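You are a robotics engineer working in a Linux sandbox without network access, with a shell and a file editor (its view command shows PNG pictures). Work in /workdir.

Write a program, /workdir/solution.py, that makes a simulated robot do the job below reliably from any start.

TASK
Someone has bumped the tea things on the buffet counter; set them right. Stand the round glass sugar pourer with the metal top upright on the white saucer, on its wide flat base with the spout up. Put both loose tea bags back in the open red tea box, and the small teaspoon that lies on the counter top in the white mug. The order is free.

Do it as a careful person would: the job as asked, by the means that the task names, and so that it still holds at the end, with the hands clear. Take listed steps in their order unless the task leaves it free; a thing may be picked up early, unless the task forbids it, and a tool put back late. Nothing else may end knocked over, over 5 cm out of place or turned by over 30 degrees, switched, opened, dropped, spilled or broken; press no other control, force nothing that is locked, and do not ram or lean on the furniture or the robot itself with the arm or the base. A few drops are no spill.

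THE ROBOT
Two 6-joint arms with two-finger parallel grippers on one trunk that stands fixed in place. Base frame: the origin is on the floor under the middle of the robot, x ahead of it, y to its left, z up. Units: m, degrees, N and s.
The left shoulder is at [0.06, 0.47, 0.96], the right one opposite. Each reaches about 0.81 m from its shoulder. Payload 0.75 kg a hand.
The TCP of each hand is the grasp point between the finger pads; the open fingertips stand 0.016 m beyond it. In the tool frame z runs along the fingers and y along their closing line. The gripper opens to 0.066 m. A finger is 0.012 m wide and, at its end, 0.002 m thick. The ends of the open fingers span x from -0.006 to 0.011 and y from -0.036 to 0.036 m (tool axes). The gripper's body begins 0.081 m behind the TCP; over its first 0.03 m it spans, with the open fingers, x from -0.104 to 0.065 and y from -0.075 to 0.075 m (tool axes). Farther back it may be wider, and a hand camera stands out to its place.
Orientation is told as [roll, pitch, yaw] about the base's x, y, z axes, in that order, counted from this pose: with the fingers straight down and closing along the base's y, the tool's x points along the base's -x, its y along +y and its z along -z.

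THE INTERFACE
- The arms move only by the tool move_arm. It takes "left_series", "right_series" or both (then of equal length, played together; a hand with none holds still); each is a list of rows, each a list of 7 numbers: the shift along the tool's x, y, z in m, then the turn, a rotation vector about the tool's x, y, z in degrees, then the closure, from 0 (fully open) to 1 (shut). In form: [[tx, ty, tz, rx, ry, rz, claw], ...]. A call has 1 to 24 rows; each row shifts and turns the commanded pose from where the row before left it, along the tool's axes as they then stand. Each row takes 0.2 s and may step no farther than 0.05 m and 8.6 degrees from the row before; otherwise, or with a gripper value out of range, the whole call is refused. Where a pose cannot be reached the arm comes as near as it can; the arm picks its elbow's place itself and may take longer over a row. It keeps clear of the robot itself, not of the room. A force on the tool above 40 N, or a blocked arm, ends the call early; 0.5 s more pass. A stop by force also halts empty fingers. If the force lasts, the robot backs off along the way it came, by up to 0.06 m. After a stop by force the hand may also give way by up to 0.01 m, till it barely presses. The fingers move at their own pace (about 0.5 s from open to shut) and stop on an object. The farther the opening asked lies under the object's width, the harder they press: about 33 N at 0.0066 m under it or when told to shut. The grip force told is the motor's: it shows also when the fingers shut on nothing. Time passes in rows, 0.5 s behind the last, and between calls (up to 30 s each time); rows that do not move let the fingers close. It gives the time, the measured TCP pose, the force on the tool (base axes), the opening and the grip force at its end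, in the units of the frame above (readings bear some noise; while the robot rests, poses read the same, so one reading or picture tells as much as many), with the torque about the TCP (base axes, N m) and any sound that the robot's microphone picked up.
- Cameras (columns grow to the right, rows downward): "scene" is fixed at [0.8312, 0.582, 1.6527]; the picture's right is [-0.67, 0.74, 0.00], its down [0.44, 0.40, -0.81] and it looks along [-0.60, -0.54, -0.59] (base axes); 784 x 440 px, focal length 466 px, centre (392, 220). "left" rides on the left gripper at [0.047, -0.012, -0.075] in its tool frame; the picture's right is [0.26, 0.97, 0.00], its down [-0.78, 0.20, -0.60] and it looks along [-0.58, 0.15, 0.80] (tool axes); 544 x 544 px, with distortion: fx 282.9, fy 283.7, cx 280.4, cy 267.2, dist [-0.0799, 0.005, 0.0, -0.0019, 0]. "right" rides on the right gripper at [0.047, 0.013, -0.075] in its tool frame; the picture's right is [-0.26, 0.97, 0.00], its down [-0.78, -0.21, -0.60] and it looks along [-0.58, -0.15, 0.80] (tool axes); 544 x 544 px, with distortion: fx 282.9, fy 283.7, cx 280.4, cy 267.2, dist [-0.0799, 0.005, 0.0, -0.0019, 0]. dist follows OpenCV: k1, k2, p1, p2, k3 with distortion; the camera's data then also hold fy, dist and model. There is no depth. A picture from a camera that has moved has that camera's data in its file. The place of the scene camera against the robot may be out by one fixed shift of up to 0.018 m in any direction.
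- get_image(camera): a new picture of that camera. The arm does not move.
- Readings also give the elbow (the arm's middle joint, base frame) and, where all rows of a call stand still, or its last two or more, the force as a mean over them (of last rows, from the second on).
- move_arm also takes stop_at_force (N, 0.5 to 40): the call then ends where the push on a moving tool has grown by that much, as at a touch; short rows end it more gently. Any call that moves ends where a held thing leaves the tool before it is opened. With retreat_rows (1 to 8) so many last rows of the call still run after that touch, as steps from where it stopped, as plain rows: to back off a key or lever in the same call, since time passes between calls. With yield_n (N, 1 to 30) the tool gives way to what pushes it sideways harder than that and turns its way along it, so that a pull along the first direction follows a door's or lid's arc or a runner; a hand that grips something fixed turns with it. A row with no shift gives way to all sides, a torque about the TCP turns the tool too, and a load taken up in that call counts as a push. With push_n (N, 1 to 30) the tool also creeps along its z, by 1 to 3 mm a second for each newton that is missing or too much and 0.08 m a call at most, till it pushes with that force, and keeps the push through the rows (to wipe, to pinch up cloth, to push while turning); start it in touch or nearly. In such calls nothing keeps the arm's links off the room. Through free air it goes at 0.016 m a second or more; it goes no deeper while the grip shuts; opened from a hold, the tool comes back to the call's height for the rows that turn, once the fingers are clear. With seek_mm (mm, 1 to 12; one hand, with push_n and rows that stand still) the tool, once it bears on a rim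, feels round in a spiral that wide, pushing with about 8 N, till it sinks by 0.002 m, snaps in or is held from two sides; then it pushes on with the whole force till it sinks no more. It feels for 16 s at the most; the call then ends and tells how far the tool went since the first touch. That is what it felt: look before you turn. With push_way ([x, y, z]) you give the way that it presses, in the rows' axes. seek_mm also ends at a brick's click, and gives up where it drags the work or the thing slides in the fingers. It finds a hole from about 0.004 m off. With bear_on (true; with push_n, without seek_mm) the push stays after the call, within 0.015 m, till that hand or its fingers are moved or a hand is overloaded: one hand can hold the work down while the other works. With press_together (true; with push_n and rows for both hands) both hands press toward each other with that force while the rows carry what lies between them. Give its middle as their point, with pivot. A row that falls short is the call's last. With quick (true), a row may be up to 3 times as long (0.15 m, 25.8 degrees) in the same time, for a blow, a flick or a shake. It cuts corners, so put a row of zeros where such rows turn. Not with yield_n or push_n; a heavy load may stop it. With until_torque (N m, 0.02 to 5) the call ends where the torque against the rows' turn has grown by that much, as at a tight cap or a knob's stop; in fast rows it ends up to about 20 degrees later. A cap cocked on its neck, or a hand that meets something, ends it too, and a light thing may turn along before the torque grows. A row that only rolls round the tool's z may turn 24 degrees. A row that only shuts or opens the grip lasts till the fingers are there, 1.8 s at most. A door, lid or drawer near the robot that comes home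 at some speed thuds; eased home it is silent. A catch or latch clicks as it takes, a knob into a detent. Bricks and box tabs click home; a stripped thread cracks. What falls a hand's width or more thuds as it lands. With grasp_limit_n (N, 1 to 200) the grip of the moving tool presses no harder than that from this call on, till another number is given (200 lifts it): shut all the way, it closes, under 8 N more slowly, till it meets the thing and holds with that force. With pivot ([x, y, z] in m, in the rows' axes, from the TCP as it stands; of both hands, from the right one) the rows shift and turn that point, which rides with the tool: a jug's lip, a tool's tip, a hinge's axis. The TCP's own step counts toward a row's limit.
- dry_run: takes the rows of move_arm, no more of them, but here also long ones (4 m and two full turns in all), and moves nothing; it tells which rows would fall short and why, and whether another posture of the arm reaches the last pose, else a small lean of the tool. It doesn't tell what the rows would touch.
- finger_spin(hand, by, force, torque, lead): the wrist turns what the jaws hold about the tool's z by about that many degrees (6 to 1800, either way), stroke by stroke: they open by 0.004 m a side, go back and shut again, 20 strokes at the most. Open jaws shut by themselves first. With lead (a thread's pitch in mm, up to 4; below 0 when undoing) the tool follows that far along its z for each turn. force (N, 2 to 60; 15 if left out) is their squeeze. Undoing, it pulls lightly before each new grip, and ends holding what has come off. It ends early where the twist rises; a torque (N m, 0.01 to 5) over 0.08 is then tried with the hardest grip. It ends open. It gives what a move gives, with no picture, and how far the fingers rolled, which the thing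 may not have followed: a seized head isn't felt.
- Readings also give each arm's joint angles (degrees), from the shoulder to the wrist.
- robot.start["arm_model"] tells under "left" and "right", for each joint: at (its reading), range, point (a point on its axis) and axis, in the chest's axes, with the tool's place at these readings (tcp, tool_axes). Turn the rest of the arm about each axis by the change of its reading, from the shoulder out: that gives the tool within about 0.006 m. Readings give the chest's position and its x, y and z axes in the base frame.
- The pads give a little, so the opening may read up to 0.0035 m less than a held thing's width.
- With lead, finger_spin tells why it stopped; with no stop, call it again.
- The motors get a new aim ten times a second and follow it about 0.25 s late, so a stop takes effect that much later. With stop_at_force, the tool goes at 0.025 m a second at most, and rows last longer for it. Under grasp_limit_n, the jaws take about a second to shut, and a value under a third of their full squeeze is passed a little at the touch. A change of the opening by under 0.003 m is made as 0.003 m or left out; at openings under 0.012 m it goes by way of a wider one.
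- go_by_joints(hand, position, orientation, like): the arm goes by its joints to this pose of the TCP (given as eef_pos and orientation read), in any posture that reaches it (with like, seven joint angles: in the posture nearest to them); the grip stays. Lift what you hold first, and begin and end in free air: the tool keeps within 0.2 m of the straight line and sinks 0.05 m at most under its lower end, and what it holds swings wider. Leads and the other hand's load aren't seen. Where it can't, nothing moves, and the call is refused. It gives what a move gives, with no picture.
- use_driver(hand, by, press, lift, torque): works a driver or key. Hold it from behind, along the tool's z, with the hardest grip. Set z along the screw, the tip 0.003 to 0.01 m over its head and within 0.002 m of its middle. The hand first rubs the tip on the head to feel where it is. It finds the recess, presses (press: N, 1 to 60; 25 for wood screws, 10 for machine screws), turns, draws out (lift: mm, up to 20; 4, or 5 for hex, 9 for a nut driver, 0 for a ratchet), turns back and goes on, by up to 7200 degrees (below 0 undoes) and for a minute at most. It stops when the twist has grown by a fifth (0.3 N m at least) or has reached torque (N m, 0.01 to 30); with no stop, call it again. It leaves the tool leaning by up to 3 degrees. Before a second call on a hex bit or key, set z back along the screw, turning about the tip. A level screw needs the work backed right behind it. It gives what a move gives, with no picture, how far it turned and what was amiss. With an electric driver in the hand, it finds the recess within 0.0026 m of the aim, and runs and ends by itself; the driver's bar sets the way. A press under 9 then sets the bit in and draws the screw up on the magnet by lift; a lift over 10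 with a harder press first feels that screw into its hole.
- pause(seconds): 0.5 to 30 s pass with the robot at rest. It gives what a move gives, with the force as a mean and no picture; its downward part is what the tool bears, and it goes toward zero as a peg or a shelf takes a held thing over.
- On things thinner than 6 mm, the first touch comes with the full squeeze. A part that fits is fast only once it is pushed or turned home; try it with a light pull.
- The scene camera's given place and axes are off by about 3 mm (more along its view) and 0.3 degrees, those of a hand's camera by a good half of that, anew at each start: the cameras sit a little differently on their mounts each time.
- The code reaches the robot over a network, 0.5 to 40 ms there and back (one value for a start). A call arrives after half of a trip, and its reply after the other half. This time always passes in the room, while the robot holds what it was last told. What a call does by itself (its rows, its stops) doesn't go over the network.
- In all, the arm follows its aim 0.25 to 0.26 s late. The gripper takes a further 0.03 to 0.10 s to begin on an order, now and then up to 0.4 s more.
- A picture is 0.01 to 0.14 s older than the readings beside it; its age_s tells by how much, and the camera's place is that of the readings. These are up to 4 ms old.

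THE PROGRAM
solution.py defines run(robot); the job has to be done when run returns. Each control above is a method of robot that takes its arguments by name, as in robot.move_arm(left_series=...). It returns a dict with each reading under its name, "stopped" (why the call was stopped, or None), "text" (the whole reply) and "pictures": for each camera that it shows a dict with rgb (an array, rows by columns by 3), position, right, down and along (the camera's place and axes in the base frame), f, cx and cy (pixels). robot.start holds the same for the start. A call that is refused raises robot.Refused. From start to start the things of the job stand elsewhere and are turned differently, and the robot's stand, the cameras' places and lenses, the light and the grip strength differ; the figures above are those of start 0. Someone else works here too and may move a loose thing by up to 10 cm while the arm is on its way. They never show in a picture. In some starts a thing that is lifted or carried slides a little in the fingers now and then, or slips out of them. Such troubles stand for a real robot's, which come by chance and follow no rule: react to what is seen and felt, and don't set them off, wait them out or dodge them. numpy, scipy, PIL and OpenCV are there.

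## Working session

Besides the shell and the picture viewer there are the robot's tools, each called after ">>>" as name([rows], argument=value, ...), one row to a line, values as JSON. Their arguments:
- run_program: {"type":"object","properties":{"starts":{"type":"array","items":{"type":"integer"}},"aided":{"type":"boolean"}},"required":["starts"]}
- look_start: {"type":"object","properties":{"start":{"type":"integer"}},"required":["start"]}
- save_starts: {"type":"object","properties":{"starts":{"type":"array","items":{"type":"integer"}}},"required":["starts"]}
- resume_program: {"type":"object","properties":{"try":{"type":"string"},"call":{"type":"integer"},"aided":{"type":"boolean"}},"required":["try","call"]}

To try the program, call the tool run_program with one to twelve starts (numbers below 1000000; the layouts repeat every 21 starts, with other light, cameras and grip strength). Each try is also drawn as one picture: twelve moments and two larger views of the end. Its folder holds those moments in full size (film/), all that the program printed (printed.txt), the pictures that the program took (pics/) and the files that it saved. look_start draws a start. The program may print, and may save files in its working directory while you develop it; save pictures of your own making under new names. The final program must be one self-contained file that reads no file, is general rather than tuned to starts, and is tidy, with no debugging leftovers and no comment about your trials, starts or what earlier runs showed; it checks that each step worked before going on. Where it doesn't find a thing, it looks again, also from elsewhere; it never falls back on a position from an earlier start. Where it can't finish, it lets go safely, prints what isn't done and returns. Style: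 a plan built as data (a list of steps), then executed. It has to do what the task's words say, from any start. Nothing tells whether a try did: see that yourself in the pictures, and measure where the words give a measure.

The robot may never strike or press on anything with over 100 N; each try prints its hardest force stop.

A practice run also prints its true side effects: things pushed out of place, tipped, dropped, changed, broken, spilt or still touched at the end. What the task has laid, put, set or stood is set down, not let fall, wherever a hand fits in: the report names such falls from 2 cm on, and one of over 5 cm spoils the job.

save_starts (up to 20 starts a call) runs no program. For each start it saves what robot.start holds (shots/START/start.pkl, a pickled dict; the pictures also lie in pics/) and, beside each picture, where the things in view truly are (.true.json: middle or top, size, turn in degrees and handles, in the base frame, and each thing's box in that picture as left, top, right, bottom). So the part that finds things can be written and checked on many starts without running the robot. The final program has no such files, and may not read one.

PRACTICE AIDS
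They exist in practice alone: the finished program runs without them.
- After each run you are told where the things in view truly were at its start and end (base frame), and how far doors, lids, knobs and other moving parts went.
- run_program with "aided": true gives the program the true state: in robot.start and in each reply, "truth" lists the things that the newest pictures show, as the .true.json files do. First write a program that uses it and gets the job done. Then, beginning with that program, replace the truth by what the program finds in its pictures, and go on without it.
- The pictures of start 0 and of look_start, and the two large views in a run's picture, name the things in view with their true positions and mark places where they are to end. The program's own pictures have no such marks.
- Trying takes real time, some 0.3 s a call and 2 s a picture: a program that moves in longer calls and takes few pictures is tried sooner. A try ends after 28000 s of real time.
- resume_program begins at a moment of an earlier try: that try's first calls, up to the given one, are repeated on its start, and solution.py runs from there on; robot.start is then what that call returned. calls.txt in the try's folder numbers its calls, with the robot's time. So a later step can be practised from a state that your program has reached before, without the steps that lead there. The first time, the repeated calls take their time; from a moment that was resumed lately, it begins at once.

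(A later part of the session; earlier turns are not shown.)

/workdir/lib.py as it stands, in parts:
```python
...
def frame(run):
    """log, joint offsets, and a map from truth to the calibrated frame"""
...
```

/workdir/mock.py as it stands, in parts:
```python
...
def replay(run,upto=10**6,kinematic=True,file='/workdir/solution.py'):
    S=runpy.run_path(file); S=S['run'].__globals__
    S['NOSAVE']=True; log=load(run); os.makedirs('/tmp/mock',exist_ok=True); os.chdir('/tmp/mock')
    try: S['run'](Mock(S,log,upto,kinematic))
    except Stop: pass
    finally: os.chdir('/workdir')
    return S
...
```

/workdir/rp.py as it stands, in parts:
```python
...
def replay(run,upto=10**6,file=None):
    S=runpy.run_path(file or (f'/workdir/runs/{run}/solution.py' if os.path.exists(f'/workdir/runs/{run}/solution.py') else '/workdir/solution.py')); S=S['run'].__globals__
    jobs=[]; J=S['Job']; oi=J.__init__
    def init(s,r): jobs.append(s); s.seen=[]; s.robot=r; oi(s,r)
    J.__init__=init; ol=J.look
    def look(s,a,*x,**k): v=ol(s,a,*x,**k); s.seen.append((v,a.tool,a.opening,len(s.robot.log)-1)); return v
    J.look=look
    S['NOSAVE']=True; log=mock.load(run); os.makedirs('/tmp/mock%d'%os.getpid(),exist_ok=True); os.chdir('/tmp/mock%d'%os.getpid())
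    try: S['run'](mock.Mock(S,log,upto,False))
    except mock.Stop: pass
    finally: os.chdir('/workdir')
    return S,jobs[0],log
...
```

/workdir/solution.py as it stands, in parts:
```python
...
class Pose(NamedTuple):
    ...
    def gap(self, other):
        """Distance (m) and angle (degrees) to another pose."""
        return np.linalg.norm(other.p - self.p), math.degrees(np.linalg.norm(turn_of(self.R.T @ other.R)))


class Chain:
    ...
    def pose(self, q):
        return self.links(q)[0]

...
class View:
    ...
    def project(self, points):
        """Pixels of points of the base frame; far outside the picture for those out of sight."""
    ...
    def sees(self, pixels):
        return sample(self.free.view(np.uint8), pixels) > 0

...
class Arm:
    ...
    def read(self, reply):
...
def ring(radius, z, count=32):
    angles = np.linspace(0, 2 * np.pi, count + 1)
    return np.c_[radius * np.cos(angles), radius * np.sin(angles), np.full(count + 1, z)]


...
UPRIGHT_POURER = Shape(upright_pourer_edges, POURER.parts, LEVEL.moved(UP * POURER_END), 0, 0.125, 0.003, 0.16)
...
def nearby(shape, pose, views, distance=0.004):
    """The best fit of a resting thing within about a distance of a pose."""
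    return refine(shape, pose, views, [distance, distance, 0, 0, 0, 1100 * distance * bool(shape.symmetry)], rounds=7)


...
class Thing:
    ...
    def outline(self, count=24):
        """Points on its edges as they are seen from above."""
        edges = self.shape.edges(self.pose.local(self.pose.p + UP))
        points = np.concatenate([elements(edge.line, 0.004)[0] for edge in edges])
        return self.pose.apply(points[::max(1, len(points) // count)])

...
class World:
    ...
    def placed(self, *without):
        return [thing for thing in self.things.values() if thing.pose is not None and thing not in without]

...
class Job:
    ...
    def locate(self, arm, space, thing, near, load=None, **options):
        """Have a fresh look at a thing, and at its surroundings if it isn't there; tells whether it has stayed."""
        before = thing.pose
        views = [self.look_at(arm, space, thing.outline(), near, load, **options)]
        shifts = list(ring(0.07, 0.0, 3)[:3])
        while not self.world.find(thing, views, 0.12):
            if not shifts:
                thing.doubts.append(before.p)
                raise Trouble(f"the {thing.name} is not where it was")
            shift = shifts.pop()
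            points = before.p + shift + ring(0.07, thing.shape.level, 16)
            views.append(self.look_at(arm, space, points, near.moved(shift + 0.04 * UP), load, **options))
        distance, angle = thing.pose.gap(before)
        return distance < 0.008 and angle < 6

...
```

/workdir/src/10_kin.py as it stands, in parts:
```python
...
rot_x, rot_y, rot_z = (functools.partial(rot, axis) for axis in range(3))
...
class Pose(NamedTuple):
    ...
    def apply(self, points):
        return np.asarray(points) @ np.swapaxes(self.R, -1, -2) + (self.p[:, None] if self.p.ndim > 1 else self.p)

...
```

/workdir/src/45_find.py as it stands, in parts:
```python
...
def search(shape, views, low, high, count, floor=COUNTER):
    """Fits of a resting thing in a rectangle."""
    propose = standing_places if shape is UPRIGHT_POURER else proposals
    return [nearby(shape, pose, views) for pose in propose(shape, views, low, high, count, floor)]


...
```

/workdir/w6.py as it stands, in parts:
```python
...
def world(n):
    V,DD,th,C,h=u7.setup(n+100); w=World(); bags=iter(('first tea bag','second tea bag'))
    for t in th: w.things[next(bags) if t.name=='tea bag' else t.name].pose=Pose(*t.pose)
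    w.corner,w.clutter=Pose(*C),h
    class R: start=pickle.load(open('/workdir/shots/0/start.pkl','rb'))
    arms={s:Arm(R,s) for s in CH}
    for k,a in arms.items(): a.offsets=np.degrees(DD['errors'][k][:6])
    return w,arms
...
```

```bash
cd /workdir && cat src/45_find.py src/50_room.py src/55_plan.py; cat build.sh; cat rec.py; cat ev.sh
```

```text
# ---------------------------------------------------------------- finding things

class Find(NamedTuple):
    score: float
    pose: Pose


SCORE = operator.attrgetter("score")


def match(shape, pose, views, changes, grain):
    """How well the pictures show a thing at a pose, for each of some small changes (shift, turn) of it."""
    turns = Rotation.from_rotvec(changes[:, 3:]).as_matrix()
    total, weight, expected = np.zeros(len(changes)), 0.0, 1e-9
    for view in views:
        distance = np.linalg.norm(view.pose.p - pose.p)
        nearness = min(0.3 / distance, 2.0) ** 2
        edges = shape.edges(pose.local(view.pose.p))
        pieces = [elements(edge.line, 0.007) for edge in edges]
        owner = np.repeat(np.arange(len(edges)), [len(middles) for middles, _ in pieces])
        middles, runs = (np.concatenate(part) @ pose.R.T for part in zip(*pieces))
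        shares = np.array([edge.weight for edge in edges])[owner] * np.linalg.norm(runs, axis=1)
        expected = shares.sum()
        pixels = view.project(pose.p + middles)
        seen = view.sees(pixels)
        if seen.sum() < 8:
            continue
        along = unit(view.project(pose.p + middles + 0.1 * runs) - pixels)
        spots = view.project(pose.p + changes[:, None, :3] + middles @ turns.transpose(0, 2, 1))
        for k, edge in enumerate(edges):
            mine = seen & (owner == k)
            if not mine.any():
                continue
            rise = view.edges(edge.tone, grain * view.focal[0] / distance, spots[:, mine])
            across = rise[..., 0] * along[mine, 1] - rise[..., 1] * along[mine, 0]
            fit = edge.sign * across if edge.sign else np.abs(across) - np.abs((rise * along[mine]).sum(-1))
            total += nearness * (fit @ shares[mine])
        weight += nearness * shares[seen].sum()
    return total / (weight + 0.25 * expected)


def refine(shape, pose, views, spread, fineness=0.001, rounds=6):
    """The best fit near a pose; spread is how far to search in x, y, z (m) and about them (degrees)."""
    random = np.random.default_rng(0)
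    spread = np.r_[spread[:3], np.radians(spread[3:])]
    for k, grain in enumerate(np.geomspace(max(shape.grain, fineness), fineness, rounds)):
        changes = np.r_[np.zeros((1, 6)), random.normal(size=(90, 6)) * spread * 0.62 ** k]
        change = changes[np.argsort(-match(shape, pose, views, changes, grain))[:4]].mean(0)
        pose = Pose(pose.p + change[:3], turn(change[3:]) @ pose.R)
    return Find(match(shape, pose, views, np.zeros((1, 6)), 0.0015)[0], pose)


def proposals(shape, views, low, high, count, floor):
    """Likely resting poses of a thing in a rectangle, from the edges that the views agree on at its level."""
    cell, border = shape.grain * 0.7, 0.09
    xs, ys = (np.arange(a - border, b + border, cell) for a, b in zip(low, high))
    plane = np.stack(np.broadcast_arrays(xs, ys[:, None], floor + shape.level), -1)
    fields, weight = {BRIGHT: 0, PALE: 0}, 0.3
    for view in views:
        pixels = view.project(plane)
        rays = view.pose.p - plane
        distance = np.linalg.norm(rays, axis=-1)
        seen = view.sees(pixels)
        share = np.float32(seen * np.minimum(0.3 / distance, 1.5) * np.clip(rays[..., 2] / distance, 0, 1) ** 2)
        weight = weight + share
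        for tone in fields:
            top = sample(cv2.GaussianBlur(view.tone(tone), (0, 0), 1.0), pixels)
            fields[tone] = fields[tone] + steps(top, seen, shape.grain / cell) * share[..., None]
    rests = [Pose(np.zeros(3), rot_z(yaw)) @ shape.rest for yaw in np.arange(0, max(shape.symmetry, 1), 7.5)]
    half, scores = round(border / cell), []
    for rest in rests:
        stencils = {tone: np.zeros((2 * half + 1, 2 * half + 1, 2), np.float32) for tone in fields}
        for edge in shape.edges(rest.local(10 * UP)):
            middles, runs = elements(rest.apply(edge.line), cell)
            column, row = (np.round(middles[:, :2] / cell).astype(int) + half).T
            np.add.at(stencils[edge.tone], (row, column), edge.sign * edge.weight * np.c_[-runs[:, 1], runs[:, 0]])
        scores.append(sum(cv2.filter2D(fields[tone][..., k] / weight, -1, stencils[tone][..., k])
                          for tone in fields for k in (0, 1))[half:-half, half:-half])
    scores = np.array(scores)
    peaks = np.argwhere(scores == ndimage.maximum_filter(scores, (9, 9, 9), mode="wrap"))
    peaks = peaks[np.argsort(-scores[tuple(peaks.T)])[:count]]
    return [rests[k].moved([xs[column + half], ys[row + half], floor]) for k, row, column in peaks]


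def standing_places(shape, views, low, high, count, floor):
    """Likely poses of a tall round thing in a rectangle, from trying it everywhere."""
    shifts = np.pad(np.mgrid[-4:5, -4:5].reshape(2, -1).T * 0.006, ((0, 0), (0, 4)))
    finds = []
    for place in itertools.product(*(np.arange(a + 0.024, b + 0.024, 0.054) for a, b in zip(low, high)), [floor]):
        scores = match(shape, shape.rest.moved(place), views, shifts, shape.grain)
        finds.append(Find(scores.max(), shape.rest.moved(place + shifts[scores.argmax(), :3])))
    return [find.pose for find in sorted(finds, key=SCORE)[-count:]]


def nearby(shape, pose, views, distance=0.004):
    """The best fit of a resting thing within about a distance of a pose."""
    return refine(shape, pose, views, [distance, distance, 0, 0, 0, 1100 * distance * bool(shape.symmetry)], rounds=7)


def search(shape, views, low, high, count, floor=COUNTER):
    """Fits of a resting thing in a rectangle."""
    propose = standing_places if shape is UPRIGHT_POURER else proposals
    return [nearby(shape, pose, views) for pose in propose(shape, views, low, high, count, floor)]


def spoon_in(mug, view):
    """The spoon as it leans in the mug, from the clearest straight edge that runs over the rim to the inside."""
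    yaws, skews = np.mgrid[0:360:1.5, -39:40:2].reshape(2, -1)
    crossings = Pose(mug.p + rot_z(yaws) @ [-0.036, 0, MUG_HEIGHT], rot_z(yaws + skews))
    pixels = view.project(crossings.apply(np.linspace([-0.02, 0, 0], [0.03, 0, 0], 30)))
    along = unit(pixels[:, -1:] - pixels[:, :1])
    rise = view.edges(BRIGHT, 1, pixels)
    across = rise[..., 0] * along[..., 1] - rise[..., 1] * along[..., 0]
    scores = np.percentile(np.abs(across) - np.abs((rise * along).sum(-1)), 30, axis=1)
    leaning = Pose(crossings.p[scores.argmax()], rot_z(yaws[scores.argmax()]) @ rot_y(66))
    return Find(scores.max(), leaning @ LEVEL.moved([0.026, 0, -0.005]))


def lean(pourer, outward, views):
    """By how many degrees a standing pourer leans, with its base farther out than its cap."""
    turns = np.radians(np.arange(20))[:, None] * unit(np.cross(outward, UP))
    shifts = 0.055 * (UP - Rotation.from_rotvec(turns).apply(UP))
    return match(UPRIGHT_POURER, pourer, views, np.c_[shifts, turns], 0.0015).argmax()


def landmark(shape, pose, views):
    """The height of a thing's middle, and where each view that shows the thing well has that point."""
    middle = pose.p * [1, 1, 0] + UP * (pose.p[2] - shape.rest.p[2] + shape.level)
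    spots = {}
    for view in views:
        outline = pose.apply(np.concatenate([edge.line for edge in shape.edges(pose.local(view.pose.p))]))
        if view.sees(view.project(outline)).mean() > 0.8:
            find = refine(shape, pose, [view], [0.003, 0.003, 0, 0, 0, 0], rounds=8)
            if find.score > 0.2:
                local = view.pose.local(middle + find.pose.p - pose.p)
                spots[view] = local[:2] / local[2]
    return middle[2], spots


def with_ear(mug, views):
    """The mug's pose, turned so that its handle lies where the views show it."""
    ear = MUG._replace(edges=ear_edges)
    poses = [Pose(mug.p, rot_z(yaw)) for yaw in range(0, 360, 4)]
    return max(poses, key=lambda pose: match(ear, pose, views, np.zeros((1, 6)), 0.002)[0])
# ---------------------------------------------------------------- free space

CELL = 0.003
AREA_LOW, AREA_HIGH = np.array([0.12, -0.57]), np.array([0.81, 0.57])
CLUTTER_TOP = 1.03
SHELF_FRONT, SHELF_BOTTOM = 0.42, 1.18      # behind the counter's edge; above the floor
GROUND = np.stack(np.meshgrid(*map(np.arange, AREA_LOW, AREA_HIGH, [CELL] * 2), [COUNTER], indexing="ij"), -1)[:, :, 0]


class Thing:
    def __init__(self, name, *shapes, pose=None):
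        self.name, self.shapes, self.shape, self.pose = name, shapes, shapes[0], pose
        self.done = False       # whether it is where it belongs
        self.faults = []        # what went wrong with it
        self.doubts = []        # places at which it seemed to be but wasn't found
        self.bad_grips = []     # poses from which the hand could not take it

    def parts(self):
        return [self.pose.apply(part) for part in self.shape.parts]

    def outline(self, count=24):
        """Points on its edges as they are seen from above."""
        edges = self.shape.edges(self.pose.local(self.pose.p + UP))
        points = np.concatenate([elements(edge.line, 0.004)[0] for edge in edges])
        return self.pose.apply(points[::max(1, len(points) // count)])

    def heights(self):
        """The thing's top over each cell of the ground; zero beside it."""
        points = np.concatenate(self.parts())
        cells = np.clip(np.round((points[:, :2] - AREA_LOW) / CELL).astype(int), 0, np.array(GROUND.shape[:2]) - 1)
        heights = np.zeros(GROUND.shape[:2])
        np.maximum.at(heights, tuple(cells.T), points[:, 2])
        return heights


def counter_corner(views, things):
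    """Frame at the counter's near right corner, x into it and y along its front, from the edges in the views."""
    field = 0
    for view in views:
        pixels = view.project(GROUND)
        field = field + steps(sample(view.tone(BRIGHT), pixels), view.sees(pixels), 1.2)[..., ::-1]

    def strongest(direction, cells):
        """Strength and offset of the clearest line across a direction that has the things on its bright side."""
        offsets = GROUND @ direction
        cells = cells & (offsets < min(thing.pose.p @ direction for thing in things) + 0.01)
        sums = np.bincount(np.round((offsets[cells] + 2) / CELL).astype(int), field[cells] @ direction[:2], 1)
        sums = ndimage.gaussian_filter1d(sums, 1)
        return sums.max(), sums.argmax() * CELL - 2

    (_, front), yaw = max((strongest(rot_z(yaw)[:, 0], GROUND[..., 0] > 0.2), yaw) for yaw in np.arange(-30, 30, 0.5))
    axes = rot_z(yaw)
    _, end = strongest(axes[:, 1], GROUND @ axes[:, 0] > front)
    return Pose(axes @ [front, end, COUNTER], axes)


def counter_masks(views, between):
    """For each view, where it shows the colour of the bare counter, as learnt at some points on it."""
    colours, samples = {}, {}
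    for view in views:
        tones = [view.tone(weights) for weights in ((1, 0, -1), (-0.5, 1, -0.5), BRIGHT)]
        colours[view] = cv2.GaussianBlur(np.dstack(tones), (0, 0), 1.2)
        pixels = view.project(between)
        samples[view] = sample(colours[view], pixels)[view.sees(pixels)]
    for view in views:
        usual = np.concatenate([samples[other][::30] for other in views if other.side == view.side])
        usual = np.median(np.r_[samples[view], usual], 0)
        warmth, green, light = np.moveaxis(colours[view] - usual, -1, 0)
        scale = max(usual[0], 0.25)
        yield (abs(warmth / scale - 0.3) < 0.65) & (abs(green / scale + 0.08) < 0.2) & (abs(light + 0.25) < 0.85)


def away(cells):
    """How far each cell of the ground is from some cells."""
    return ndimage.distance_transform_edt(~cells) * CELL


def clutter_heights(views, things, corner):
    """The top of all other things over each cell: the space through which hardly a view shows the counter."""
    inside = corner.local(GROUND)[..., :2].min(-1) > 0.004
    apart = away(np.any([ndimage.binary_fill_holes(thing.heights() > 0) for thing in things], 0))
    top = corner.apply(np.mgrid[0.004:1:0.02, 0.004:1.6:0.02, :1].reshape(3, -1).T)
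    labels = []
    for view, bare in zip(views, counter_masks(views, GROUND[inside & (apart > 0.01) & (apart < 0.05)])):
        flat, tall = (view.covered([part for thing in things if (thing.shape.level > 0.03) == high
                                    for part in thing.parts()], 3) for high in (False, True))
        known = view.free & ~tall & view.covered([top], 0)
        labels.append(np.dstack([known, known & (bare | flat)]).astype(np.float32))
    levels = np.arange(0.002, CLUTTER_TOP - COUNTER, 0.006)
    votes = np.array([sum(sample(label, view.project(GROUND + UP * z)) for view, label in zip(views, labels))
                      for z in levels])
    solid, sure = (votes[..., 1] < 0.25 * votes[..., 0]) & inside & (apart > 0.008), votes[..., 0] > 3.5
    standing = ndimage.binary_opening(solid[0], iterations=3)
    solid &= away(standing) < np.where(sure, 0.15, 0.1)
    lumps = ndimage.label(solid)[0]
    solid &= np.isin(lumps, lumps[0][standing])
    heights = COUNTER + (solid * (levels[:, None, None] + 0.003)).max(0)
    # Thin handles show only in part, so they count as higher and wider than they look.
    tall = heights > COUNTER + 0.04
    handles = (solid & sure)[levels > 0.04].any(0) & (away(away(~tall) > 0.028) > 0.04) & (away(standing) > 0.05)
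    return np.where(tall & (away(standing) > 0.025) | (away(handles) < 0.018) & (apart > 0.008), CLUTTER_TOP, heights)


class Space:
    """Distances to what stands on the counter, taken as solid from its top down, and to the shelf above."""

    def __init__(self, heights, clutter, corner):
        self.corner = corner
        self.bare = away((clutter > COUNTER + 0.02) | (corner.local(GROUND)[..., :2].min(-1) < 0))
        over = np.float32(COUNTER + CELL * np.arange(64))[:, None, None] - np.float32(heights * (heights > COUNTER))
        flat = np.array([cv2.distanceTransform(np.uint8(level > 0), cv2.DIST_L2, cv2.DIST_MASK_PRECISE)
                         for level in over]).clip(0, 100) ** 2
        squares = flat.copy()
        for k in range(1, 24):
            squares[k:] = np.minimum(squares[k:], flat[:-k] + k * k)
        distances = np.minimum(np.sqrt(squares) * CELL, np.maximum(over, 0.07 * over - 0.0035))
        self.distances = np.moveaxis(distances, 0, -1).copy()

    def gaps(self, points):
        cells = (points - np.r_[AREA_LOW, COUNTER]) / CELL
        gaps = ndimage.map_coordinates(self.distances, np.moveaxis(cells, -1, 0), order=1, mode="nearest")
        depth = (points - self.corner.p) @ self.corner.R[:, 0]
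        return np.minimum(gaps, np.maximum(SHELF_FRONT - depth, SHELF_BOTTOM - points[..., 2]))

    def risk(self, points):
        """From 0 to 1, how bad it is to lose a thing at some points: over the food or beyond the counter's edge."""
        cells = (points[..., :2] - AREA_LOW) / CELL
        return np.exp(-ndimage.map_coordinates(self.bare, np.moveaxis(cells, -1, 0), order=1, mode="nearest") / 0.03)
# ---------------------------------------------------------------- planning

def block(low, high, spacing=0.009):
    """Points on the faces of a box, but for the one at its lowest z."""
    axes = [np.linspace(a, b, 1 + math.ceil((b - a) / spacing)) for a, b in zip(low, high)]
    points = np.stack(np.meshgrid(*axes), -1).reshape(-1, 3)
    return points[(points == low)[:, :2].any(1) | (points == high).any(1)]


PALM = np.concatenate([block((-0.026, -0.076, -0.1), (0.026, 0.076, -0.074)),            # rail
                       block((0.04, -0.027, -0.099), (0.067, 0.027, -0.07), 0.01),       # camera
                       block((-0.127, -0.026, -0.155), (-0.055, 0.026, -0.098), 0.015),  # bracket
                       *(ring(0.04, z, 12) for z in (-0.125, -0.155, -0.185, -0.215, -0.24))])
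FINGER_SKIN = np.concatenate([FINGER_PARTS[0][:4] + (FINGER_PARTS[0][4:] - FINGER_PARTS[0][:4]) * share
                              for share in np.linspace(0, 1.125, 10)])
FINGER_SKIN = np.r_[FINGER_SKIN, np.linspace(FINGER_SKIN[9::4], FINGER_SKIN[11::4], 5)[1:-1].reshape(-1, 3)]
PAD = np.array([0.002, 0.0, FINGERTIP])
FREE = (50, 75, 50)     # how far a hand may yaw, tilt and cant for a look


def fingers(opening):
    """Points on both fingers, for one opening or an array of them."""
    finger = FINGER_SKIN + np.multiply.outer(opening, [0, 0.5, 0])[..., None, :]
    return np.concatenate([finger, finger * [1, -1, 1]], -2)


def hand_gaps(space, tools, opening, load=None):
    """How far the points of the hand, and of a load given in its axes, are from touching anything."""
    palm = tools.apply(PALM)
    gaps = [np.minimum(space.gaps(palm), palm[..., 2] - COUNTER) - 0.004, space.gaps(tools.apply(fingers(opening)))]
    return np.concatenate(gaps + ([] if load is None else [space.gaps(tools.apply(load))]), -1)


def crowding(gaps):
    """A cost that is about 15 at a touch and fades within 15 mm."""
    nearness = np.exp(-np.maximum(gaps, -0.006) / 0.005)
    return 12 * nearness.max(-1) + 0.5 * np.maximum(nearness - 0.5, 0).sum(-1)


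def strain(arm, q, stretch=7):
    """A cost for joints near their limits and for a stretched elbow; 40 or more beyond the limits."""
    beyond = arm.beyond_limits(q)
    return (np.where(beyond > 0, 40 + 3 * beyond, (np.maximum(beyond + 10, 0) / 5) ** 2)
            + (np.clip(STRETCHED - q[..., 2], 0, 32) / stretch) ** 2 + (np.clip(30 - q[..., 4], 0, 20) / 20) ** 2)


def cheapest(cost, bounds, start=None, rounds=45):
    """The least value of a cost function of arrays within bounds, and where it is."""
    if start is not None:
        start = np.clip(start, *np.transpose(bounds))
        start += (np.mean(bounds, 1) - start) * 1e-6
    result = optimize.differential_evolution(cost, bounds, x0=start, maxiter=rounds, popsize=12, tol=0.003, seed=0,
                                             recombination=0.85, polish=False, vectorized=True, updating="deferred")
    return result.fun, result.x


def way_in(tools):
    """The upward direction that lies square to the fingers' closing line."""
    across = tools.R[..., 1]
    return unit(UP - across * across[..., 2:])


def route(arm, space, goal, load=None):
    """Paths of joints to a goal: the shoulder lifts the hand as far as it takes to pass over everything."""
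    best = None
    for first, last in itertools.product((0, 3, 7, 13, 22, 34), repeat=2):
        stops = [arm.joints, arm.joints - [0, first, 0, 0, 0, 0], goal - [0, last, 0, 0, 0, 0], goal]
        gaps = hand_gaps(space, arm.chain.pose(np.linspace(stops[1], stops[2], 25)), arm.opening, load)
        cost = crowding(gaps - 0.014).max() + (first + last) / 15
        if best is None or cost < best[0]:
            best = cost, gaps.min(), stops
    _, gap, stops = best
    if gap<.012: note('  route gap',gap,'lift',(stops[0]-stops[1])[1],(stops[3]-stops[2])[1])  #dbg
    if gap < 0:
        raise Trouble(f"the {arm.side} arm has no clear way")
    return [np.linspace(a, b, 13)[1:] for a, b in zip(stops, stops[1:]) if a is not b and np.any(a != b)]


def viewpoint(arm, space, points, near, load=None, freedom=FREE, slope=90):
    """Joints for a clear look at some points, down a slope, with the hand near a pose and turning within freedom."""
    eye = arm.eye(load)

    def poses(x, y, z, yaw, tilt, cant):
        return Pose(near.p + np.stack([x, y, z], -1), rot_z(yaw) @ near.R @ rot_y(tilt) @ rot_x(cant))

    def cost(numbers):
        tools = poses(*numbers)
        rays = (tools @ arm.mount).p[:, None] - points
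        hidden = np.any([space.gaps(points + unit(rays) * reach) < 0 for reach in (0.02, 0.04, 0.07, 0.1)], 0)
        seen = eye.sees(eye.project(tools.local(points))) & ~hidden
        ray = rays.mean(1)
        return (20 * (1 - seen.mean(1)) + (np.linalg.norm(ray, axis=1) / 0.16) ** 2
                + 10 * (1 - np.cos(np.arcsin(unit(ray)[:, 2]) - np.radians(slope)))
                + ((numbers.T / [0.1, 0.1, 0.2, *np.maximum(freedom, 40)]) ** 2).sum(1) + strain(arm, arm.chain.solve(tools))
                + crowding(hand_gaps(space, tools, arm.opening, load) - 0.012)
                + (0 if load is None else 5 * space.risk(tools.apply(load).mean(1))))

    bounds = [(-0.13, 0.13), (-0.13, 0.13), (0, 0.16)] + [(-angle, angle) for angle in freedom]
    value, numbers = cheapest(cost, bounds, rounds=40)
    if value>9: note('  viewpoint',value,numbers)  #dbg
    if value > 50:
        raise Trouble(f"the {arm.side} arm has no place to look from")
    return arm.chain.solve(poses(*numbers))
#!/bin/bash
# build.sh [exp.py] : dev build with recorder
cd /workdir; (for f in src/*.py $1; do cat $f; echo; echo; done; cat rec.py) > solution.py


# ---- development recorder
import pickle as _pickle, time as _time
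NOTE=[]
def note(*a):
    NOTE.append(' '.join(str(np.round(x,4)) if isinstance(x,(np.ndarray,float)) else str(x) for x in a)); open('notes.txt','a').write(NOTE[-1]+'\n')
class Rec:
    def __init__(s,robot): s._r=robot; s.start=robot.start; s.Refused=robot.Refused; s.log=[('start',{},robot.start)]
    def __getattr__(s,n):
        def f(**k):
            r=getattr(s._r,n)(**k); s.log.append((n,k,slim(r,len(s.log))))
            if r.get('stopped'): note('  STOPPED call',len(s.log)-1,r['stopped'])
            extra=[l for l in r['text'].split('\n') if l and not l.startswith(('time','left_','right_','chest','taken','left joints','right joints'))]
            if extra: note('  TEXT',len(s.log)-1,extra)
            watch(r,len(s.log)-1)
            return r
        return f
def slim(r,call):
    if not r.get('pictures'): return r
    P={}
    for c,p in r['pictures'].items():
        name=f'im_{call}_{c}.bin'; P[c]=dict(p,rgb=name)
        if not NOSAVE: open(name,'wb').write(cv2.imencode('.png',np.ascontiguousarray(p['rgb']))[1].tobytes())
    return dict(r,pictures=P)
NOSAVE=False
WHERE={}
def watch(r,call):
    for t in r.get('truth') or []:
        if t['name']=='tea bag' or 'centre' not in t: continue
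        c=np.array(t['centre']); o=WHERE.get((t['name'])); 
        if sum(u['name']==t['name'] for u in r['truth'])>1: continue
        if o is not None and np.linalg.norm(c-o)>.012 and t['name'] in ('saucer','mug','tea box','sugar pourer','teaspoon') and abs(c[2]-o[2])<.003 and c[2]<.96: note('  MOVED',t['name'],((c-o)*1000).round(),'call',call)
        WHERE[t['name']]=c
def spy(tag,tr,view=None):
    T=[t for t in (REC.log[-1][2].get('truth') or []) if t['name'] in tr.thing.name]
    if not T: return note('  ',tag,'not in view',tr.arm.opening)
    t=min(T,key=lambda t:np.linalg.norm(np.array(t['centre'])-(tr.arm.tool.p if tr.hold is not None else tr.target.pose.p)))
    c=np.array(t['centre'])
    if tr.hold is None: note('  ',tag,'off target',((c-next((np.array(u['centre']) for u in REC.log[-1][2]['truth'] if u['name']==tr.target.name!='mug'),tr.target.pose.p))*1000).round(),'tilt',t.get('tilt'),'call',len(REC.log)-1)
    else: note('  ',tag,'true-expected',((c-(tr.arm.tool@tr.hold).p)*1000).round(),'tilt',t.get('tilt'),'op',tr.arm.opening)
LAG=[]
_send=Arm.send
def _s(self,commands,still=0,**k):
    before=self.reading.copy(); a0=self.aim.copy(); commands=list(commands); _send(self,commands,still,**k)
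    if commands: LAG.append((self.side,before,a0,np.array(commands),self.reading.copy(),still,self.opening,self.trim.copy(),len(REC.log)-1))
Arm.send=_s
_run=run
def run(robot):
    global REC
    np.set_printoptions(precision=4,suppress=True,linewidth=200)
    REC=R=Rec(robot)
    try: _run(R)
    finally:
        _pickle.dump(R.log,open('log.pkl','wb')); _pickle.dump(LAG,open('lag.pkl','wb')); import resource; note('rss',resource.getrusage(0).ru_maxrss//1000,'cpu',int(_time.process_time())); open('notes.txt','w').write('\n'.join(NOTE)+'\n')
#!/bin/bash
for d in /workdir/runs/$1_start*; do s=${d##*start}; echo "== $s $(./n.sh $1 $s '^put the first' rss | grep -E 'after off|spoon in mug' | sed 's/ after off target//; s/ call.*//; s/tilt None//; s/ spoon in mug/ sp/; s/\.\([] ]\)/\1/g' | tr -d '\n')"; ./n.sh $1 $s "^put the first" "rss" | grep -E "FAULT|TROUBLE|STOP|MOVED|route|stalled|shut 0.0 |find.*\[0.(0[2-9]|1)" | cut -c1-100 | awk '!/^FAULT/ || !t {print} {t=/^TROUBLE/}'; done
```

```bash
cd /workdir && cat mock.py; cat lib.py; cat ed.py; ls runs | tail -30; ls runs/024_start2104 | head; tail -n 3 runs/024_start2104/notes.txt; df -h . | tail -n 1
```

```text
"""mock.py RUN [upto]: replays a recorded run through solution.py (first `upto` calls), then goes on kinematically."""
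import sys,pickle,copy,os,runpy,numpy as np
from scipy.spatial.transform import Rotation
class Stop(BaseException): pass
def load(run):
    import cv2
    log=pickle.load(open(f'/workdir/runs/{run}/log.pkl','rb'))
    for n,k,r in log:
        for p in (r.get('pictures') or {}).values():
            if isinstance(p['rgb'],str): p['rgb']=cv2.imdecode(np.fromfile(f'/workdir/runs/{run}/'+p['rgb'],np.uint8),1)
    return log
class Mock:
    class Refused(Exception): pass
    def __init__(s,S,log,upto,kinematic=True):
        s.S=S; s.log=log; s.start=log[0][2]; s.i=0; s.upto=min(upto,len(log)-1); s.last=s.start; s.kinematic=kinematic; s.cmd={}
        s.ch={h:S['Chain']([0.06,y,0.96]) for h,y in (('left',.47),('right',-.47))}
    def pose(s,h,r=None):
        r=r or s.last; return s.S['Pose'](np.array(r[h+'_eef_pos']),Rotation.from_euler('xyz',r[h+'_orientation'],degrees=True).as_matrix()@s.S['DOWNWARD'])
    def put(s,h,P):
        r=dict(s.last); q=s.ch[h].solve(P); r['stopped']=None; r['text']=''; s.cmd[h]=P
        if q[2]<0: print('MOCK unreachable'); return r
        A=s.S['Arm'].__new__(s.S['Arm']); A.chain=s.ch[h]; m,w=A.dead_band(q); sg=np.array([1,1,1,1,1,1] if s.start['arm_model'][h]['axis'][0][2]>0 else [-1,1,1,-1,1,-1]); q=np.clip(np.delete(r[h+'_joint angles'],2)*sg,q+m-w,q+m+w); P=s.ch[h].pose(q)
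        r[h+'_eef_pos']=P.p; r[h+'_orientation']=Rotation.from_matrix(P.R@s.S['DOWNWARD']).as_euler('xyz',degrees=True); r[h+'_joint angles']=list(np.insert(q*sg,2,0)); s.last=r; return r
    def __getattr__(s,n):
        def f(**k):
            if s.i<s.upto and s.log[s.i+1][0]==n:
                s.i+=1; r=s.log[s.i][2]
                if 'left_eef_pos' in r: s.last=r
                return r
            if s.upto: print('MOCK replay ends at',s.i,n); s.upto=0
            if not s.kinematic: raise Stop()
            if n=='get_image':
                h=k['camera']; p=dict(s.start['pictures'][h])
                if h!='scene':
                    V=s.S['View'](p).pose; V=s.pose(h)@s.pose(h,s.start).inverse()@V
                    p.update(position=V.p,right=V.R[:,0],down=V.R[:,1],along=V.R[:,2])
                return dict(pictures={h:p},text='',truth=s.start.get('truth'))
            if n=='go_by_joints': return s.put(k['hand'],s.S['Pose'](np.array(k['position']),Rotation.from_euler('xyz',k['orientation'],degrees=True).as_matrix()@s.S['DOWNWARD']))
            r=s.last
            for h in('left','right'):
                if h+'_series' in k:
                    P=s.cmd.get(h) or s.pose(h); assert 0<len(k[h+'_series'])<=24
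                    for w in k[h+'_series']:
                        assert np.linalg.norm(w[:3])<=.05 and np.linalg.norm(w[3:6])<=8.6 and 0<=w[6]<=1,w
                        P=P@s.S['Pose'](np.array(w[:3]),s.S['turn'](np.radians(w[3:6]))); r=s.put(h,P)
                    r[h+'_gripper_width']=0.066*(1-w[6])
            return r
        return f
def replay(run,upto=10**6,kinematic=True,file='/workdir/solution.py'):
    S=runpy.run_path(file); S=S['run'].__globals__
    S['NOSAVE']=True; log=load(run); os.makedirs('/tmp/mock',exist_ok=True); os.chdir('/tmp/mock')
    try: S['run'](Mock(S,log,upto,kinematic))
    except Stop: pass
    finally: os.chdir('/workdir')
    return S
if __name__=='__main__':
    try: replay(sys.argv[1],int(sys.argv[2]) if len(sys.argv)>2 else 10**6,len(sys.argv)<4)
    finally: print(open('/tmp/mock/notes.txt').read()[-3000:])
import glob,pickle,json,sys,time
for _f in sorted(glob.glob('/workdir/src/*.py')): exec(compile(open(_f).read(),_f,'exec'))
np.set_printoptions(precision=4,suppress=True,linewidth=160)
CH={'left':Chain([0.06,0.47,0.96]),'right':Chain([0.06,-0.47,0.96])}
def load(n):
    DD=pickle.load(open(f'/workdir/data/{n}.pkl','rb')); V=[]
    for d in DD["views"]:
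        v=View.__new__(View); v.__dict__.update(d); v.pose=Pose(*d['pose']); v.mount=Pose(*d['mount']); v.cache={}; V.append(v)
    T={}
    for t in DD["truth"]: T.setdefault(t['name'],[]).append(t)
    return V,T,DD
def sheet(ims,cols,name='pics/m.png'):
    h=max(i.shape[0] for i in ims); w=max(i.shape[1] for i in ims); M=np.zeros((-(-len(ims)//cols)*h,cols*w,3),np.uint8)
    for k,i in enumerate(ims):
        if i.ndim==2: i=np.repeat(i[...,None],3,2)
        M[k//cols*h:k//cols*h+i.shape[0],k%cols*w:k%cols*w+i.shape[1]]=np.clip(i,0,255)
    cv2.imwrite('/workdir/'+name,M[...,::-1])
def centre_of(name,t):
    c=np.array(t['centre'])
    return c+rot_z(t['yaw'])@[-0.019,0,0] if name=='mug' else c
def draw(v,shape,pose,im=None,col=(0,255,0),zoom=1):
    im=v.rgb.copy() if im is None else im
    for e in shape.edges(pose.local(v.pose.p)):
        for p in v.project(pose.apply(elements(e.line,0.005)[0])): cv2.circle(im,tuple(np.round((p+.5)*zoom-.5).astype(int).tolist()),0 if zoom<2 else 1,col,-1)
    return im
def note(*a): pass
def kept(run):
    D=pickle.load(open(f'/workdir/data/{run}.pkl','rb')); V={}
    for s in D['seen']:
        v=View.__new__(View); d=s['view']; v.__dict__.update(d); v.pose=Pose(*d['pose']); v.mount=Pose(*d['mount']); v.cache={}; v.tool=Pose(*s['tool']); v.truth=s['truth']; v.opening=s['opening']; V[s['call']]=v
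    return V,{n:None if p is None else Pose(*p) for n,p in D['things'].items()},D
import re
def frame(run):
    """log, joint offsets, and a map from truth to the calibrated frame"""
    log=pickle.load(open(f'/workdir/runs/{run}/log.pkl','rb')); N=open(f'/workdir/runs/{run}/notes.txt').read().split('\nput the')[0]
    off={s:np.array(re.search(r'^%s \[(.*?)\]'%s,N,re.M)[1].split(),float) for s in CH}
    T={}
    for n,k,r in log[:35]:
        for t in r.get('truth') or []:
            if t['name'] in('saucer','tea box','sugar pourer','tea bag'): T[tuple(t['centre'][:2])]=t['name']
    A,B=[],[]
    for name in('saucer','tea box','first tea bag','second tea bag'):
        p=np.array(eval(re.findall(r'find %s \S+ \(array\((\[.*?\])'%name,N)[-1]))[:2]; q=min(T,key=lambda c:np.linalg.norm(p-c)); A.append(q); B.append(p)
    A,B=np.array(A),np.array(B); a,b=A-A.mean(0),B-B.mean(0); R=rot_z(np.degrees(np.arctan2((a[:,0]*b[:,1]-a[:,1]*b[:,0]).sum(),(a*b).sum())))
    F=Pose(np.r_[B.mean(0),0]-R@np.r_[A.mean(0),0],R)
    def tool(r,s):
        P=Pose(np.array(r[s+'_eef_pos']),Rotation.from_euler('xyz',r[s+'_orientation'],degrees=True).as_matrix()@DOWNWARD)
        return CH[s].pose(CH[s].solve(P)+off[s])
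    return log,tool,F
def sub(f,a,b):
    f='/workdir/src/'+f+'.py' if not f.endswith('.py') else f
    s=open(f).read(); assert s.count(a)==1,(f,a,s.count(a)); open(f,'w').write(s.replace(a,b))
def between(f,a,b,new):
    f='/workdir/src/'+f+'.py' if not f.endswith('.py') else f
    s=open(f).read(); assert s.count(a)==1,(f,a,s.count(a)); i=s.index(a); j=s.index(b,i+1) if b else len(s); open(f,'w').write(s[:i]+new+s[j:])
021_start42
021_start45
021_start56
021_start58
022_start1055
022_start1058
022_start1059
022_start1064
022_start1067
022_start1070
023_start2101
023_start2102
023_start2104
023_start2106
023_start2107
023_start2110
023_start2111
023_start2112
023_start2113
023_start2115
023_start2118
023_start2119
024_start1070
024_start2102
024_start2104
024_start2106
024_start2107
024_start2111
024_start2112
024_start2118
calls.txt
film
film.png
im_100_right.bin
im_102_right.bin
im_104_right.bin
im_107_right.bin
im_109_right.bin
im_10_left.bin
im_113_right.bin
  find second tea bag 0  
  stands [-1.7041  6.8966  0.    ] 1
rss 421 cpu 155
/dev/vda        252G  5.8G   76G   8% /
```

```bash
cd /workdir && cp -r src src_old5 && cat > passive.py <<'E'
import sys,re,os,mock
run=sys.argv[1]
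s=open(f'/workdir/runs/{run}/solution.py').read()
s=s.replace("""        shifts = list(ring(0.07, 0.0, 3)[:3])
""","""        shifts = list(ring(0.07, 0.0, 3)[:3])
        for o in self.world.placed(thing):
            if o.shape.level>0.01 and (load is None or np.linalg.norm(o.pose.p-self.world.things['sugar pourer'].pose.p)>0 or thing.name!='saucer'):
                v=views[0]; sn=v.sees(v.project(o.outline())).mean()
                if sn>.15:
                    f=nearby(o.shape,o.pose,[v],0.002); print('PASSIVE',thing.name[-6:],'|',o.name[-6:],'UP' if o.shape is UPRIGHT_POURER else '','seen %.2f apart %.2f d %.2f merit %.2f gap %.0f'%(sn,np.linalg.norm((o.pose.p-thing.pose.p)[:2]),np.linalg.norm(v.pose.p-o.pose.p),f.score/o.shape.enough,1000*f.pose.gap(o.pose)[0]),flush=True)
""")
f=f'/tmp/passive_{run}.py'; open(f,'w').write(s)
mock.replay(run,kinematic=False,file=f)
E
ls runs | grep ^024 | timeout 570 xargs -P 2 -I{} sh -c 'OMP_NUM_THREADS=1 OPENBLAS_NUM_THREADS=1 python3 passive.py {} > /tmp/pas_{}.txt 2>&1' ; grep -c PASSIVE /tmp/pas_*.txt
```

```text
/tmp/pas_024_start1070.txt:7
/tmp/pas_024_start2102.txt:8
/tmp/pas_024_start2104.txt:11
/tmp/pas_024_start2106.txt:11
/tmp/pas_024_start2107.txt:9
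/tmp/pas_024_start2111.txt:4
/tmp/pas_024_start2112.txt:8
```

```bash
cd /workdir && for f in /tmp/pas_*.txt; do echo $f; sed 's/PASSIVE//' $f | cut -c1-100; done; pgrep -f passive.py
```

```text
/tmp/pas_024_start1070.txt
 ea bag | ea box  seen 1.00 apart 0.16 d 0.24 merit 1.90 gap 4
 ea box | saucer  seen 0.26 apart 0.17 d 0.39 merit 0.74 gap 1
 ea box | pourer  seen 0.77 apart 0.15 d 0.37 merit 0.84 gap 1
 ea box | saucer  seen 0.26 apart 0.16 d 0.36 merit 0.91 gap 1
 ea box | pourer  seen 0.73 apart 0.15 d 0.34 merit 0.87 gap 7
 pourer | ea box  seen 0.73 apart 0.15 d 0.23 merit 2.10 gap 0
 saucer | ea box  seen 1.00 apart 0.17 d 0.31 merit 1.50 gap 1
/tmp/pas_024_start2102.txt
 ea box | pourer  seen 0.31 apart 0.24 d 0.36 merit 0.56 gap 2
 ea bag | saucer  seen 0.56 apart 0.16 d 0.21 merit 1.96 gap 1
 aspoon | saucer  seen 0.78 apart 0.13 d 0.20 merit 2.10 gap 1
 mug | saucer  seen 0.89 apart 0.23 d 0.37 merit 1.52 gap 0
 mug | pourer  seen 0.31 apart 0.17 d 0.32 merit 0.66 gap 8
 pourer | saucer  seen 0.41 apart 0.17 d 0.22 merit 1.60 gap 1
 pourer | ea box  seen 0.35 apart 0.24 d 0.34 merit 1.43 gap 6
 saucer | ea box  seen 0.54 apart 0.27 d 0.43 merit 0.19 gap 4
/tmp/pas_024_start2104.txt
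 ea bag | saucer  seen 0.59 apart 0.12 d 0.20 merit 2.06 gap 0
 ea bag | mug  seen 1.00 apart 0.36 d 0.39 merit 1.05 gap 1
 ea bag | ea box  seen 0.15 apart 0.13 d 0.22 merit 1.19 gap 5
 ea bag | pourer  seen 0.19 apart 0.25 d 0.30 merit 0.70 gap 3
 aspoon | saucer  seen 0.44 apart 0.13 d 0.20 merit 2.03 gap 1
 aspoon | pourer  seen 0.77 apart 0.10 d 0.18 merit 2.51 gap 1
 mug | pourer  seen 0.35 apart 0.22 d 0.32 merit 1.36 gap 10
 mug | pourer  seen 0.38 apart 0.18 d 0.31 merit 1.35 gap 2
 pourer | saucer  seen 0.26 apart 0.18 d 0.25 merit 1.16 gap 2
 pourer | ea box  seen 1.00 apart 0.22 d 0.33 merit 1.58 gap 3
 saucer | ea box  seen 1.00 apart 0.20 d 0.37 merit 0.36 gap 6
/tmp/pas_024_start2106.txt
 ea box | saucer  seen 0.48 apart 0.19 d 0.38 merit 0.88 gap 2
 ea box | mug  seen 0.31 apart 0.41 d 0.60 merit 0.50 gap 3
 ea box | pourer  seen 0.81 apart 0.22 d 0.41 merit 0.48 gap 5
 aspoon | mug  seen 0.19 apart 0.13 d 0.22 merit 1.63 gap 2
 aspoon | saucer  seen 0.30 apart 0.10 d 0.19 merit 2.03 gap 1
 aspoon | pourer  seen 1.00 apart 0.14 d 0.21 merit 2.12 gap 0
 aspoon | saucer  seen 0.22 apart 0.10 d 0.19 merit 1.91 gap 1
 aspoon | pourer  seen 1.00 apart 0.14 d 0.21 merit 2.14 gap 1
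 mug | pourer  seen 1.00 apart 0.24 d 0.36 merit 1.24 gap 1
 pourer | ea box  seen 1.00 apart 0.22 d 0.29 merit 1.66 gap 3
 saucer | ea box  seen 0.27 apart 0.19 d 0.35 merit 1.58 gap 1
/tmp/pas_024_start2107.txt
 ea bag | saucer  seen 0.78 apart 0.13 d 0.21 merit 2.04 gap 2
 ea bag | pourer  seen 0.62 apart 0.27 d 0.30 merit 0.83 gap 6
 ea box | saucer  seen 0.26 apart 0.24 d 0.38 merit -0.03 gap 9
 ea box | saucer  seen 0.26 apart 0.24 d 0.39 merit -0.01 gap 9
 ea box | pourer  seen 0.15 apart 0.24 d 0.40 merit 0.17 gap 2
 aspoon | saucer  seen 0.41 apart 0.14 d 0.22 merit 0.10 gap 7
 pourer | mug  seen 0.65 apart 0.16 d 0.29 merit 0.50 gap 4
 pourer | saucer  seen 0.63 apart 0.13 d 0.28 merit 1.63 gap 1
 pourer | ea box  seen 0.77 apart 0.24 d 0.36 merit 1.36 gap 2
/tmp/pas_024_start2111.txt
 ea box | saucer  seen 0.22 apart 0.16 d 0.36 merit 0.76 gap 3
 ea bag | saucer  seen 0.74 apart 0.16 d 0.25 merit 1.99 gap 1
 ea bag | ea box  seen 0.65 apart 0.12 d 0.26 merit 1.85 gap 6
 ea bag | pourer  seen 0.15 apart 0.27 d 0.33 merit 0.36 gap 3
/tmp/pas_024_start2112.txt
 ea bag | saucer  seen 0.56 apart 0.14 d 0.21 merit 1.98 gap 1
 ea bag | ea box  seen 0.42 apart 0.20 d 0.29 merit 1.64 gap 3
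 ea bag | pourer  seen 0.54 apart 0.25 d 0.29 merit 0.80 gap 8
 ea box | mug  seen 0.58 apart 0.41 d 0.46 merit 0.80 gap 1
 ea box | pourer  seen 0.65 apart 0.23 d 0.32 merit 1.36 gap 1
 aspoon | saucer  seen 0.59 apart 0.13 d 0.20 merit 2.10 gap 1
 aspoon | pourer  seen 1.00 apart 0.15 d 0.21 merit 2.04 gap 3
 mug | pourer  seen 0.62 apart 0.19 d 0.31 merit 1.28 gap 1
```

```bash
cd /workdir && cat > w7.py <<'E'
from lib import *
import os
for d in sorted(sum((glob.glob(f'runs/{r}_start*') for r in sys.argv[1:]),[])):
    run=d[5:]
    if not os.path.exists(d+'/log.pkl'): continue
    log,tool,F=frame(run); N=open(d+'/notes.txt').read()
    m=re.search(r'^stand the sugar pourer on the saucer (\d+)',N,re.M)
    if not m: continue
    c0=int(m[1]); pre,post=N[:m.start()],N[m.end():]; post=post.split('  down')[0]
    rx=r'find sugar pourer \S+ \(array\((\[.*?\])\), (-?\d+)'
    S=re.findall(rx,pre)[-1]; L=re.findall(rx,post)
    def tr(lo,hi):
        T=[t for n,k,r in log[lo:hi] for t in r.get('truth') or [] if t['name']=='sugar pourer']; return F.apply(np.array(T[-1]['centre'])) if T else None
    ims=[i for i in range(c0,len(log)) if log[i][0]=='get_image']
    if not L: continue
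    def err(e,t):
        p=np.array(eval(e[0])); return (rot_z(int(e[1])).T@(p-t)*1000)[:2].round()
    print(run,'survey',err(S,tr(0,33)),'look',err(L[-1],tr(0,ims[len(L)-1]+1)),'yaw',S[1],L[-1][1],len(L))
E
python3 w7.py 021 022 023 024
```

```text
Traceback (most recent call last):
  File "/workdir/w7.py", line 6, in <module>
    log,tool,F=frame(run); N=open(d+'/notes.txt').read()
               ~~~~~^^^^^
  File "/workdir/lib.py", line 43, in frame
    p=np.array(eval(re.findall(r'find %s \S+ \(array\((\[.*?\])'%name,N)[-1]))[:2]; q=min(T,key=lambda c:np.linalg.norm(p-c)); A.append(q); B.append(p)
                    ~~~~~~~~~~~~~~~~~~~~~~~~~~~~~~~~~~~~~~~~~~~~~~~~~~~~^^^^
IndexError: list index out of range
```

```bash
cd /workdir && sed -i 's/^    log,tool,F=frame(run); N=\(.*\)$/    try: log,tool,F=frame(run); N=\1\n    except Exception: continue/' w7.py && python3 w7.py 021 022 023 024
```

```text
022_start1055 survey [-1. -0.] look [-2. -0.] yaw 83 83 1
022_start1058 survey [-1.  2.] look [-0.  1.] yaw 68 67 1
022_start1059 survey [-3.  0.] look [-3.  1.] yaw 90 90 1
022_start1064 survey [-1.  1.] look [10.  1.] yaw 91 93 2
022_start1067 survey [-1. -1.] look [ 2. -1.] yaw 81 82 1
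022_start1070 survey [-2.  2.] look [-3.  1.] yaw 86 86 1
023_start2101 survey [-1. -0.] look [-3. -0.] yaw 93 93 1
023_start2102 survey [-1.  0.] look [-1.  1.] yaw 94 94 1
023_start2110 survey [-2.  0.] look [-3. -2.] yaw 91 90 1
023_start2113 survey [-2. -0.] look [-2. -1.] yaw 81 81 1
023_start2115 survey [-0. -0.] look [-0. -0.] yaw 79 78 1
023_start2119 survey [-1.  1.] look [-3. -1.] yaw 86 86 1
024_start1070 survey [-2.  2.] look [-3.  1.] yaw 86 86 1
024_start2102 survey [-1.  0.] look [-1.  2.] yaw 94 95 1
024_start2104 survey [-1. -0.] look [1. 1.] yaw 82 83 1
024_start2106 survey [-3. -1.] look [-3.  0.] yaw 93 93 1
024_start2107 survey [-1.  0.] look [-4. -4.] yaw 94 94 1
024_start2111 survey [-1.  0.] look [-1.  0.] yaw 95 95 1
024_start2112 survey [-1.  0.] look [-2.  1.] yaw 90 89 3
024_start2118 survey [-1.  0.] look [-1.  1.] yaw 94 95 2
```

```bash
cd /workdir && for r in "022 1064" "024 2112" "024 2118" "024 2107"; do ./n.sh $r '^stand the' '  down' | cut -c1-150; echo; done; cat n.sh
```

```text
stand the sugar pourer on the saucer 196
 plan right PourerToSaucer 39.0 [ 0.043 -21.79 -28.236 0.003 -24.455 0. ] 0
 plan left PourerToSaucer 23.0 [ 0.043 59.842 3.606 0.008 8.791 180. ] 0
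 plan right PourerToSaucer 39.0 [ 0.043 -21.79 -28.236 0.003 -24.455 0. ] 1
 plan left PourerToSaucer 23.0 [ 0.043 59.842 3.606 0.008 8.791 180. ] 1
 find sugar pourer 1.98 (([ 0.543, -0.035, 0.931]), 92) [0.0122 1.5018]
 plan right PourerToSaucer 41.9 [ 0.043 -22.46 -31.097 0.003 -4.183 0. ] 0
 plan left PourerToSaucer 27.7 [ 0.043 39.343 -7.192 0.003 -40.356 180. ] 0
 find sugar pourer 1.73 (([ 0.542, -0.036, 0.931]), 93) [0.0014 0.8046]
 confirm sugar pourer 0.2415 [0.0045 2.6926]
 down [0.1 0.5 0.4] [-3.2 2.4 5.4] 47
stand the sugar pourer on the saucer 264
 plan left PourerToSaucer 1.7 [ 0.047 -44.978 0.517 0.013 -38.172 0. ] 0
 find sugar pourer 2.34 (([0.58 , 0.079, 0.968]), -2) [0.0004 0. ]
 confirm sugar pourer 0.3005 [0.0015 0. ]
 down [ 0.1 0. -1.5] [ 5.8 -3.1 6.4] 62
stand the sugar pourer on the saucer 346
 plan left PourerToSaucer 1.9 [ 0.047 -47.895 0.018 0.013 -37.404 0. ] 0
 find sugar pourer 2.3 (([0.58 , 0.063, 0.967]), -2) [0.0005 0. ]
 confirm sugar pourer 0.2782 [0.0008 0. ]
 down [-0.9 -0.1 0.6] [ 22.2 -18. 4. ] 62

stand the sugar pourer on the saucer 106
 plan right PourerToSaucer 21.5 [ 0.043 -19.942 -24.584 0.006 -22.268 0. ] 0
 plan left PourerToSaucer 20.2 [ 0.043 45.004 -9.092 0.005 36.475 180. ] 0
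 gripgap -0.3 [-37. 45. 55. -40. 51. 74.]
 find sugar pourer 1.51 (([ 0.522, -0.063, 0.931]), 90) [0.0084 0.7543]
 plan right PourerToSaucer 14.8 [ 0.043 -19.903 -22.092 0.004 8.37 0. ] 0
 plan left PourerToSaucer 13.9 [ 0.045 54.794 -0.026 0.005 14.109 180. ] 0
 gripgap 3.8 [-35. 48. 54. -55. 54. 79.]
 find sugar pourer 2.13 (([ 0.522, -0.055, 0.931]), 89) [0.0073 1.1198]
 confirm sugar pourer 0.2254 [0.006 1.6351]
 find sugar pourer 2.2 (([ 0.521, -0.055, 0.931]), 89) [0.0005 0.0194]
 down [-0. -0.3 -2. ] [ 5.6 -3.2 4.9] 53

stand the sugar pourer on the saucer 113
 plan left PourerToSaucer 8.0 [ 0.046 44.668 3.231 0.006 -79.84 180. ] 0
 gripgap 7.0 [-27. 43. 59. -45. 62. 73.]
 find sugar pourer 2.61 (([0.551, 0.035, 0.931]), 95) [0.0012 0.1504]
 confirm sugar pourer 0.2181 [0.0068 0.0343]
 find sugar pourer 2.55 (([0.551, 0.035, 0.931]), 95) [0.0003 0.0304]
 down [ 0.6 -1. 1.3] [ 2.7 -0.2 5.9] 59
stand the sugar pourer on the saucer 183
 plan left PourerToSaucer 1.0 [ 0.052 -15.908 0.2 0.01 -24.756 180. ] 0
 gripgap 77.6 [-46. 23. 65. 6. 77. 158.]
 find sugar pourer 1.99 (([0.439, 0.104, 0.974]), 0) [0.001 0. ]
 confirm sugar pourer 0.3045 [0.0007 0. ]
 down [-1.7 -0.4 0.6] [ 4.4 -2.4 5.1] 65

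stand the sugar pourer on the saucer 112
 plan left PourerToSaucer 2.6 [ 0.049 36.965 -2.932 0.011 65.644 180. ] 0
 gripgap 16.4 [-36. 41. 59. -31. 56. 63.]
 find sugar pourer 2.11 (([ 0.523, -0.016, 0.931]), 94) [0.0044 0.6154]
 confirm sugar pourer 0.2972 [0.0023 0.0444]
 down [-0.7 -0.5 -2. ] [-5.7 4.7 2.9] 55
stand the sugar pourer on the saucer 168
 plan right PourerToSaucer 2.1 [ 0.05 -46.17 0.047 0.012 21.757 180. ] 0
 gripgap 27.1 [ 52. 32. 63. -30. 47. -137.]
 find sugar pourer 2.97 (([ 0.51 , -0.017, 0.968]), 0) [0.0037 0. ]
 confirm sugar pourer 0.2961 [0.0011 0. ]
 down [ 0.3 0.4 -2.5] [2.2 3. 5.7] 64

#!/bin/bash
# n.sh 022 1070 from to
sed -n "/$3/,/$4/p" /workdir/runs/$1_start$2/notes.txt | grep -v "TEXT" | sed 's/the commanded pose is now.*//; s/(the readings are.*//; s/array//; s/  */ /g' | cut -c1-150
```

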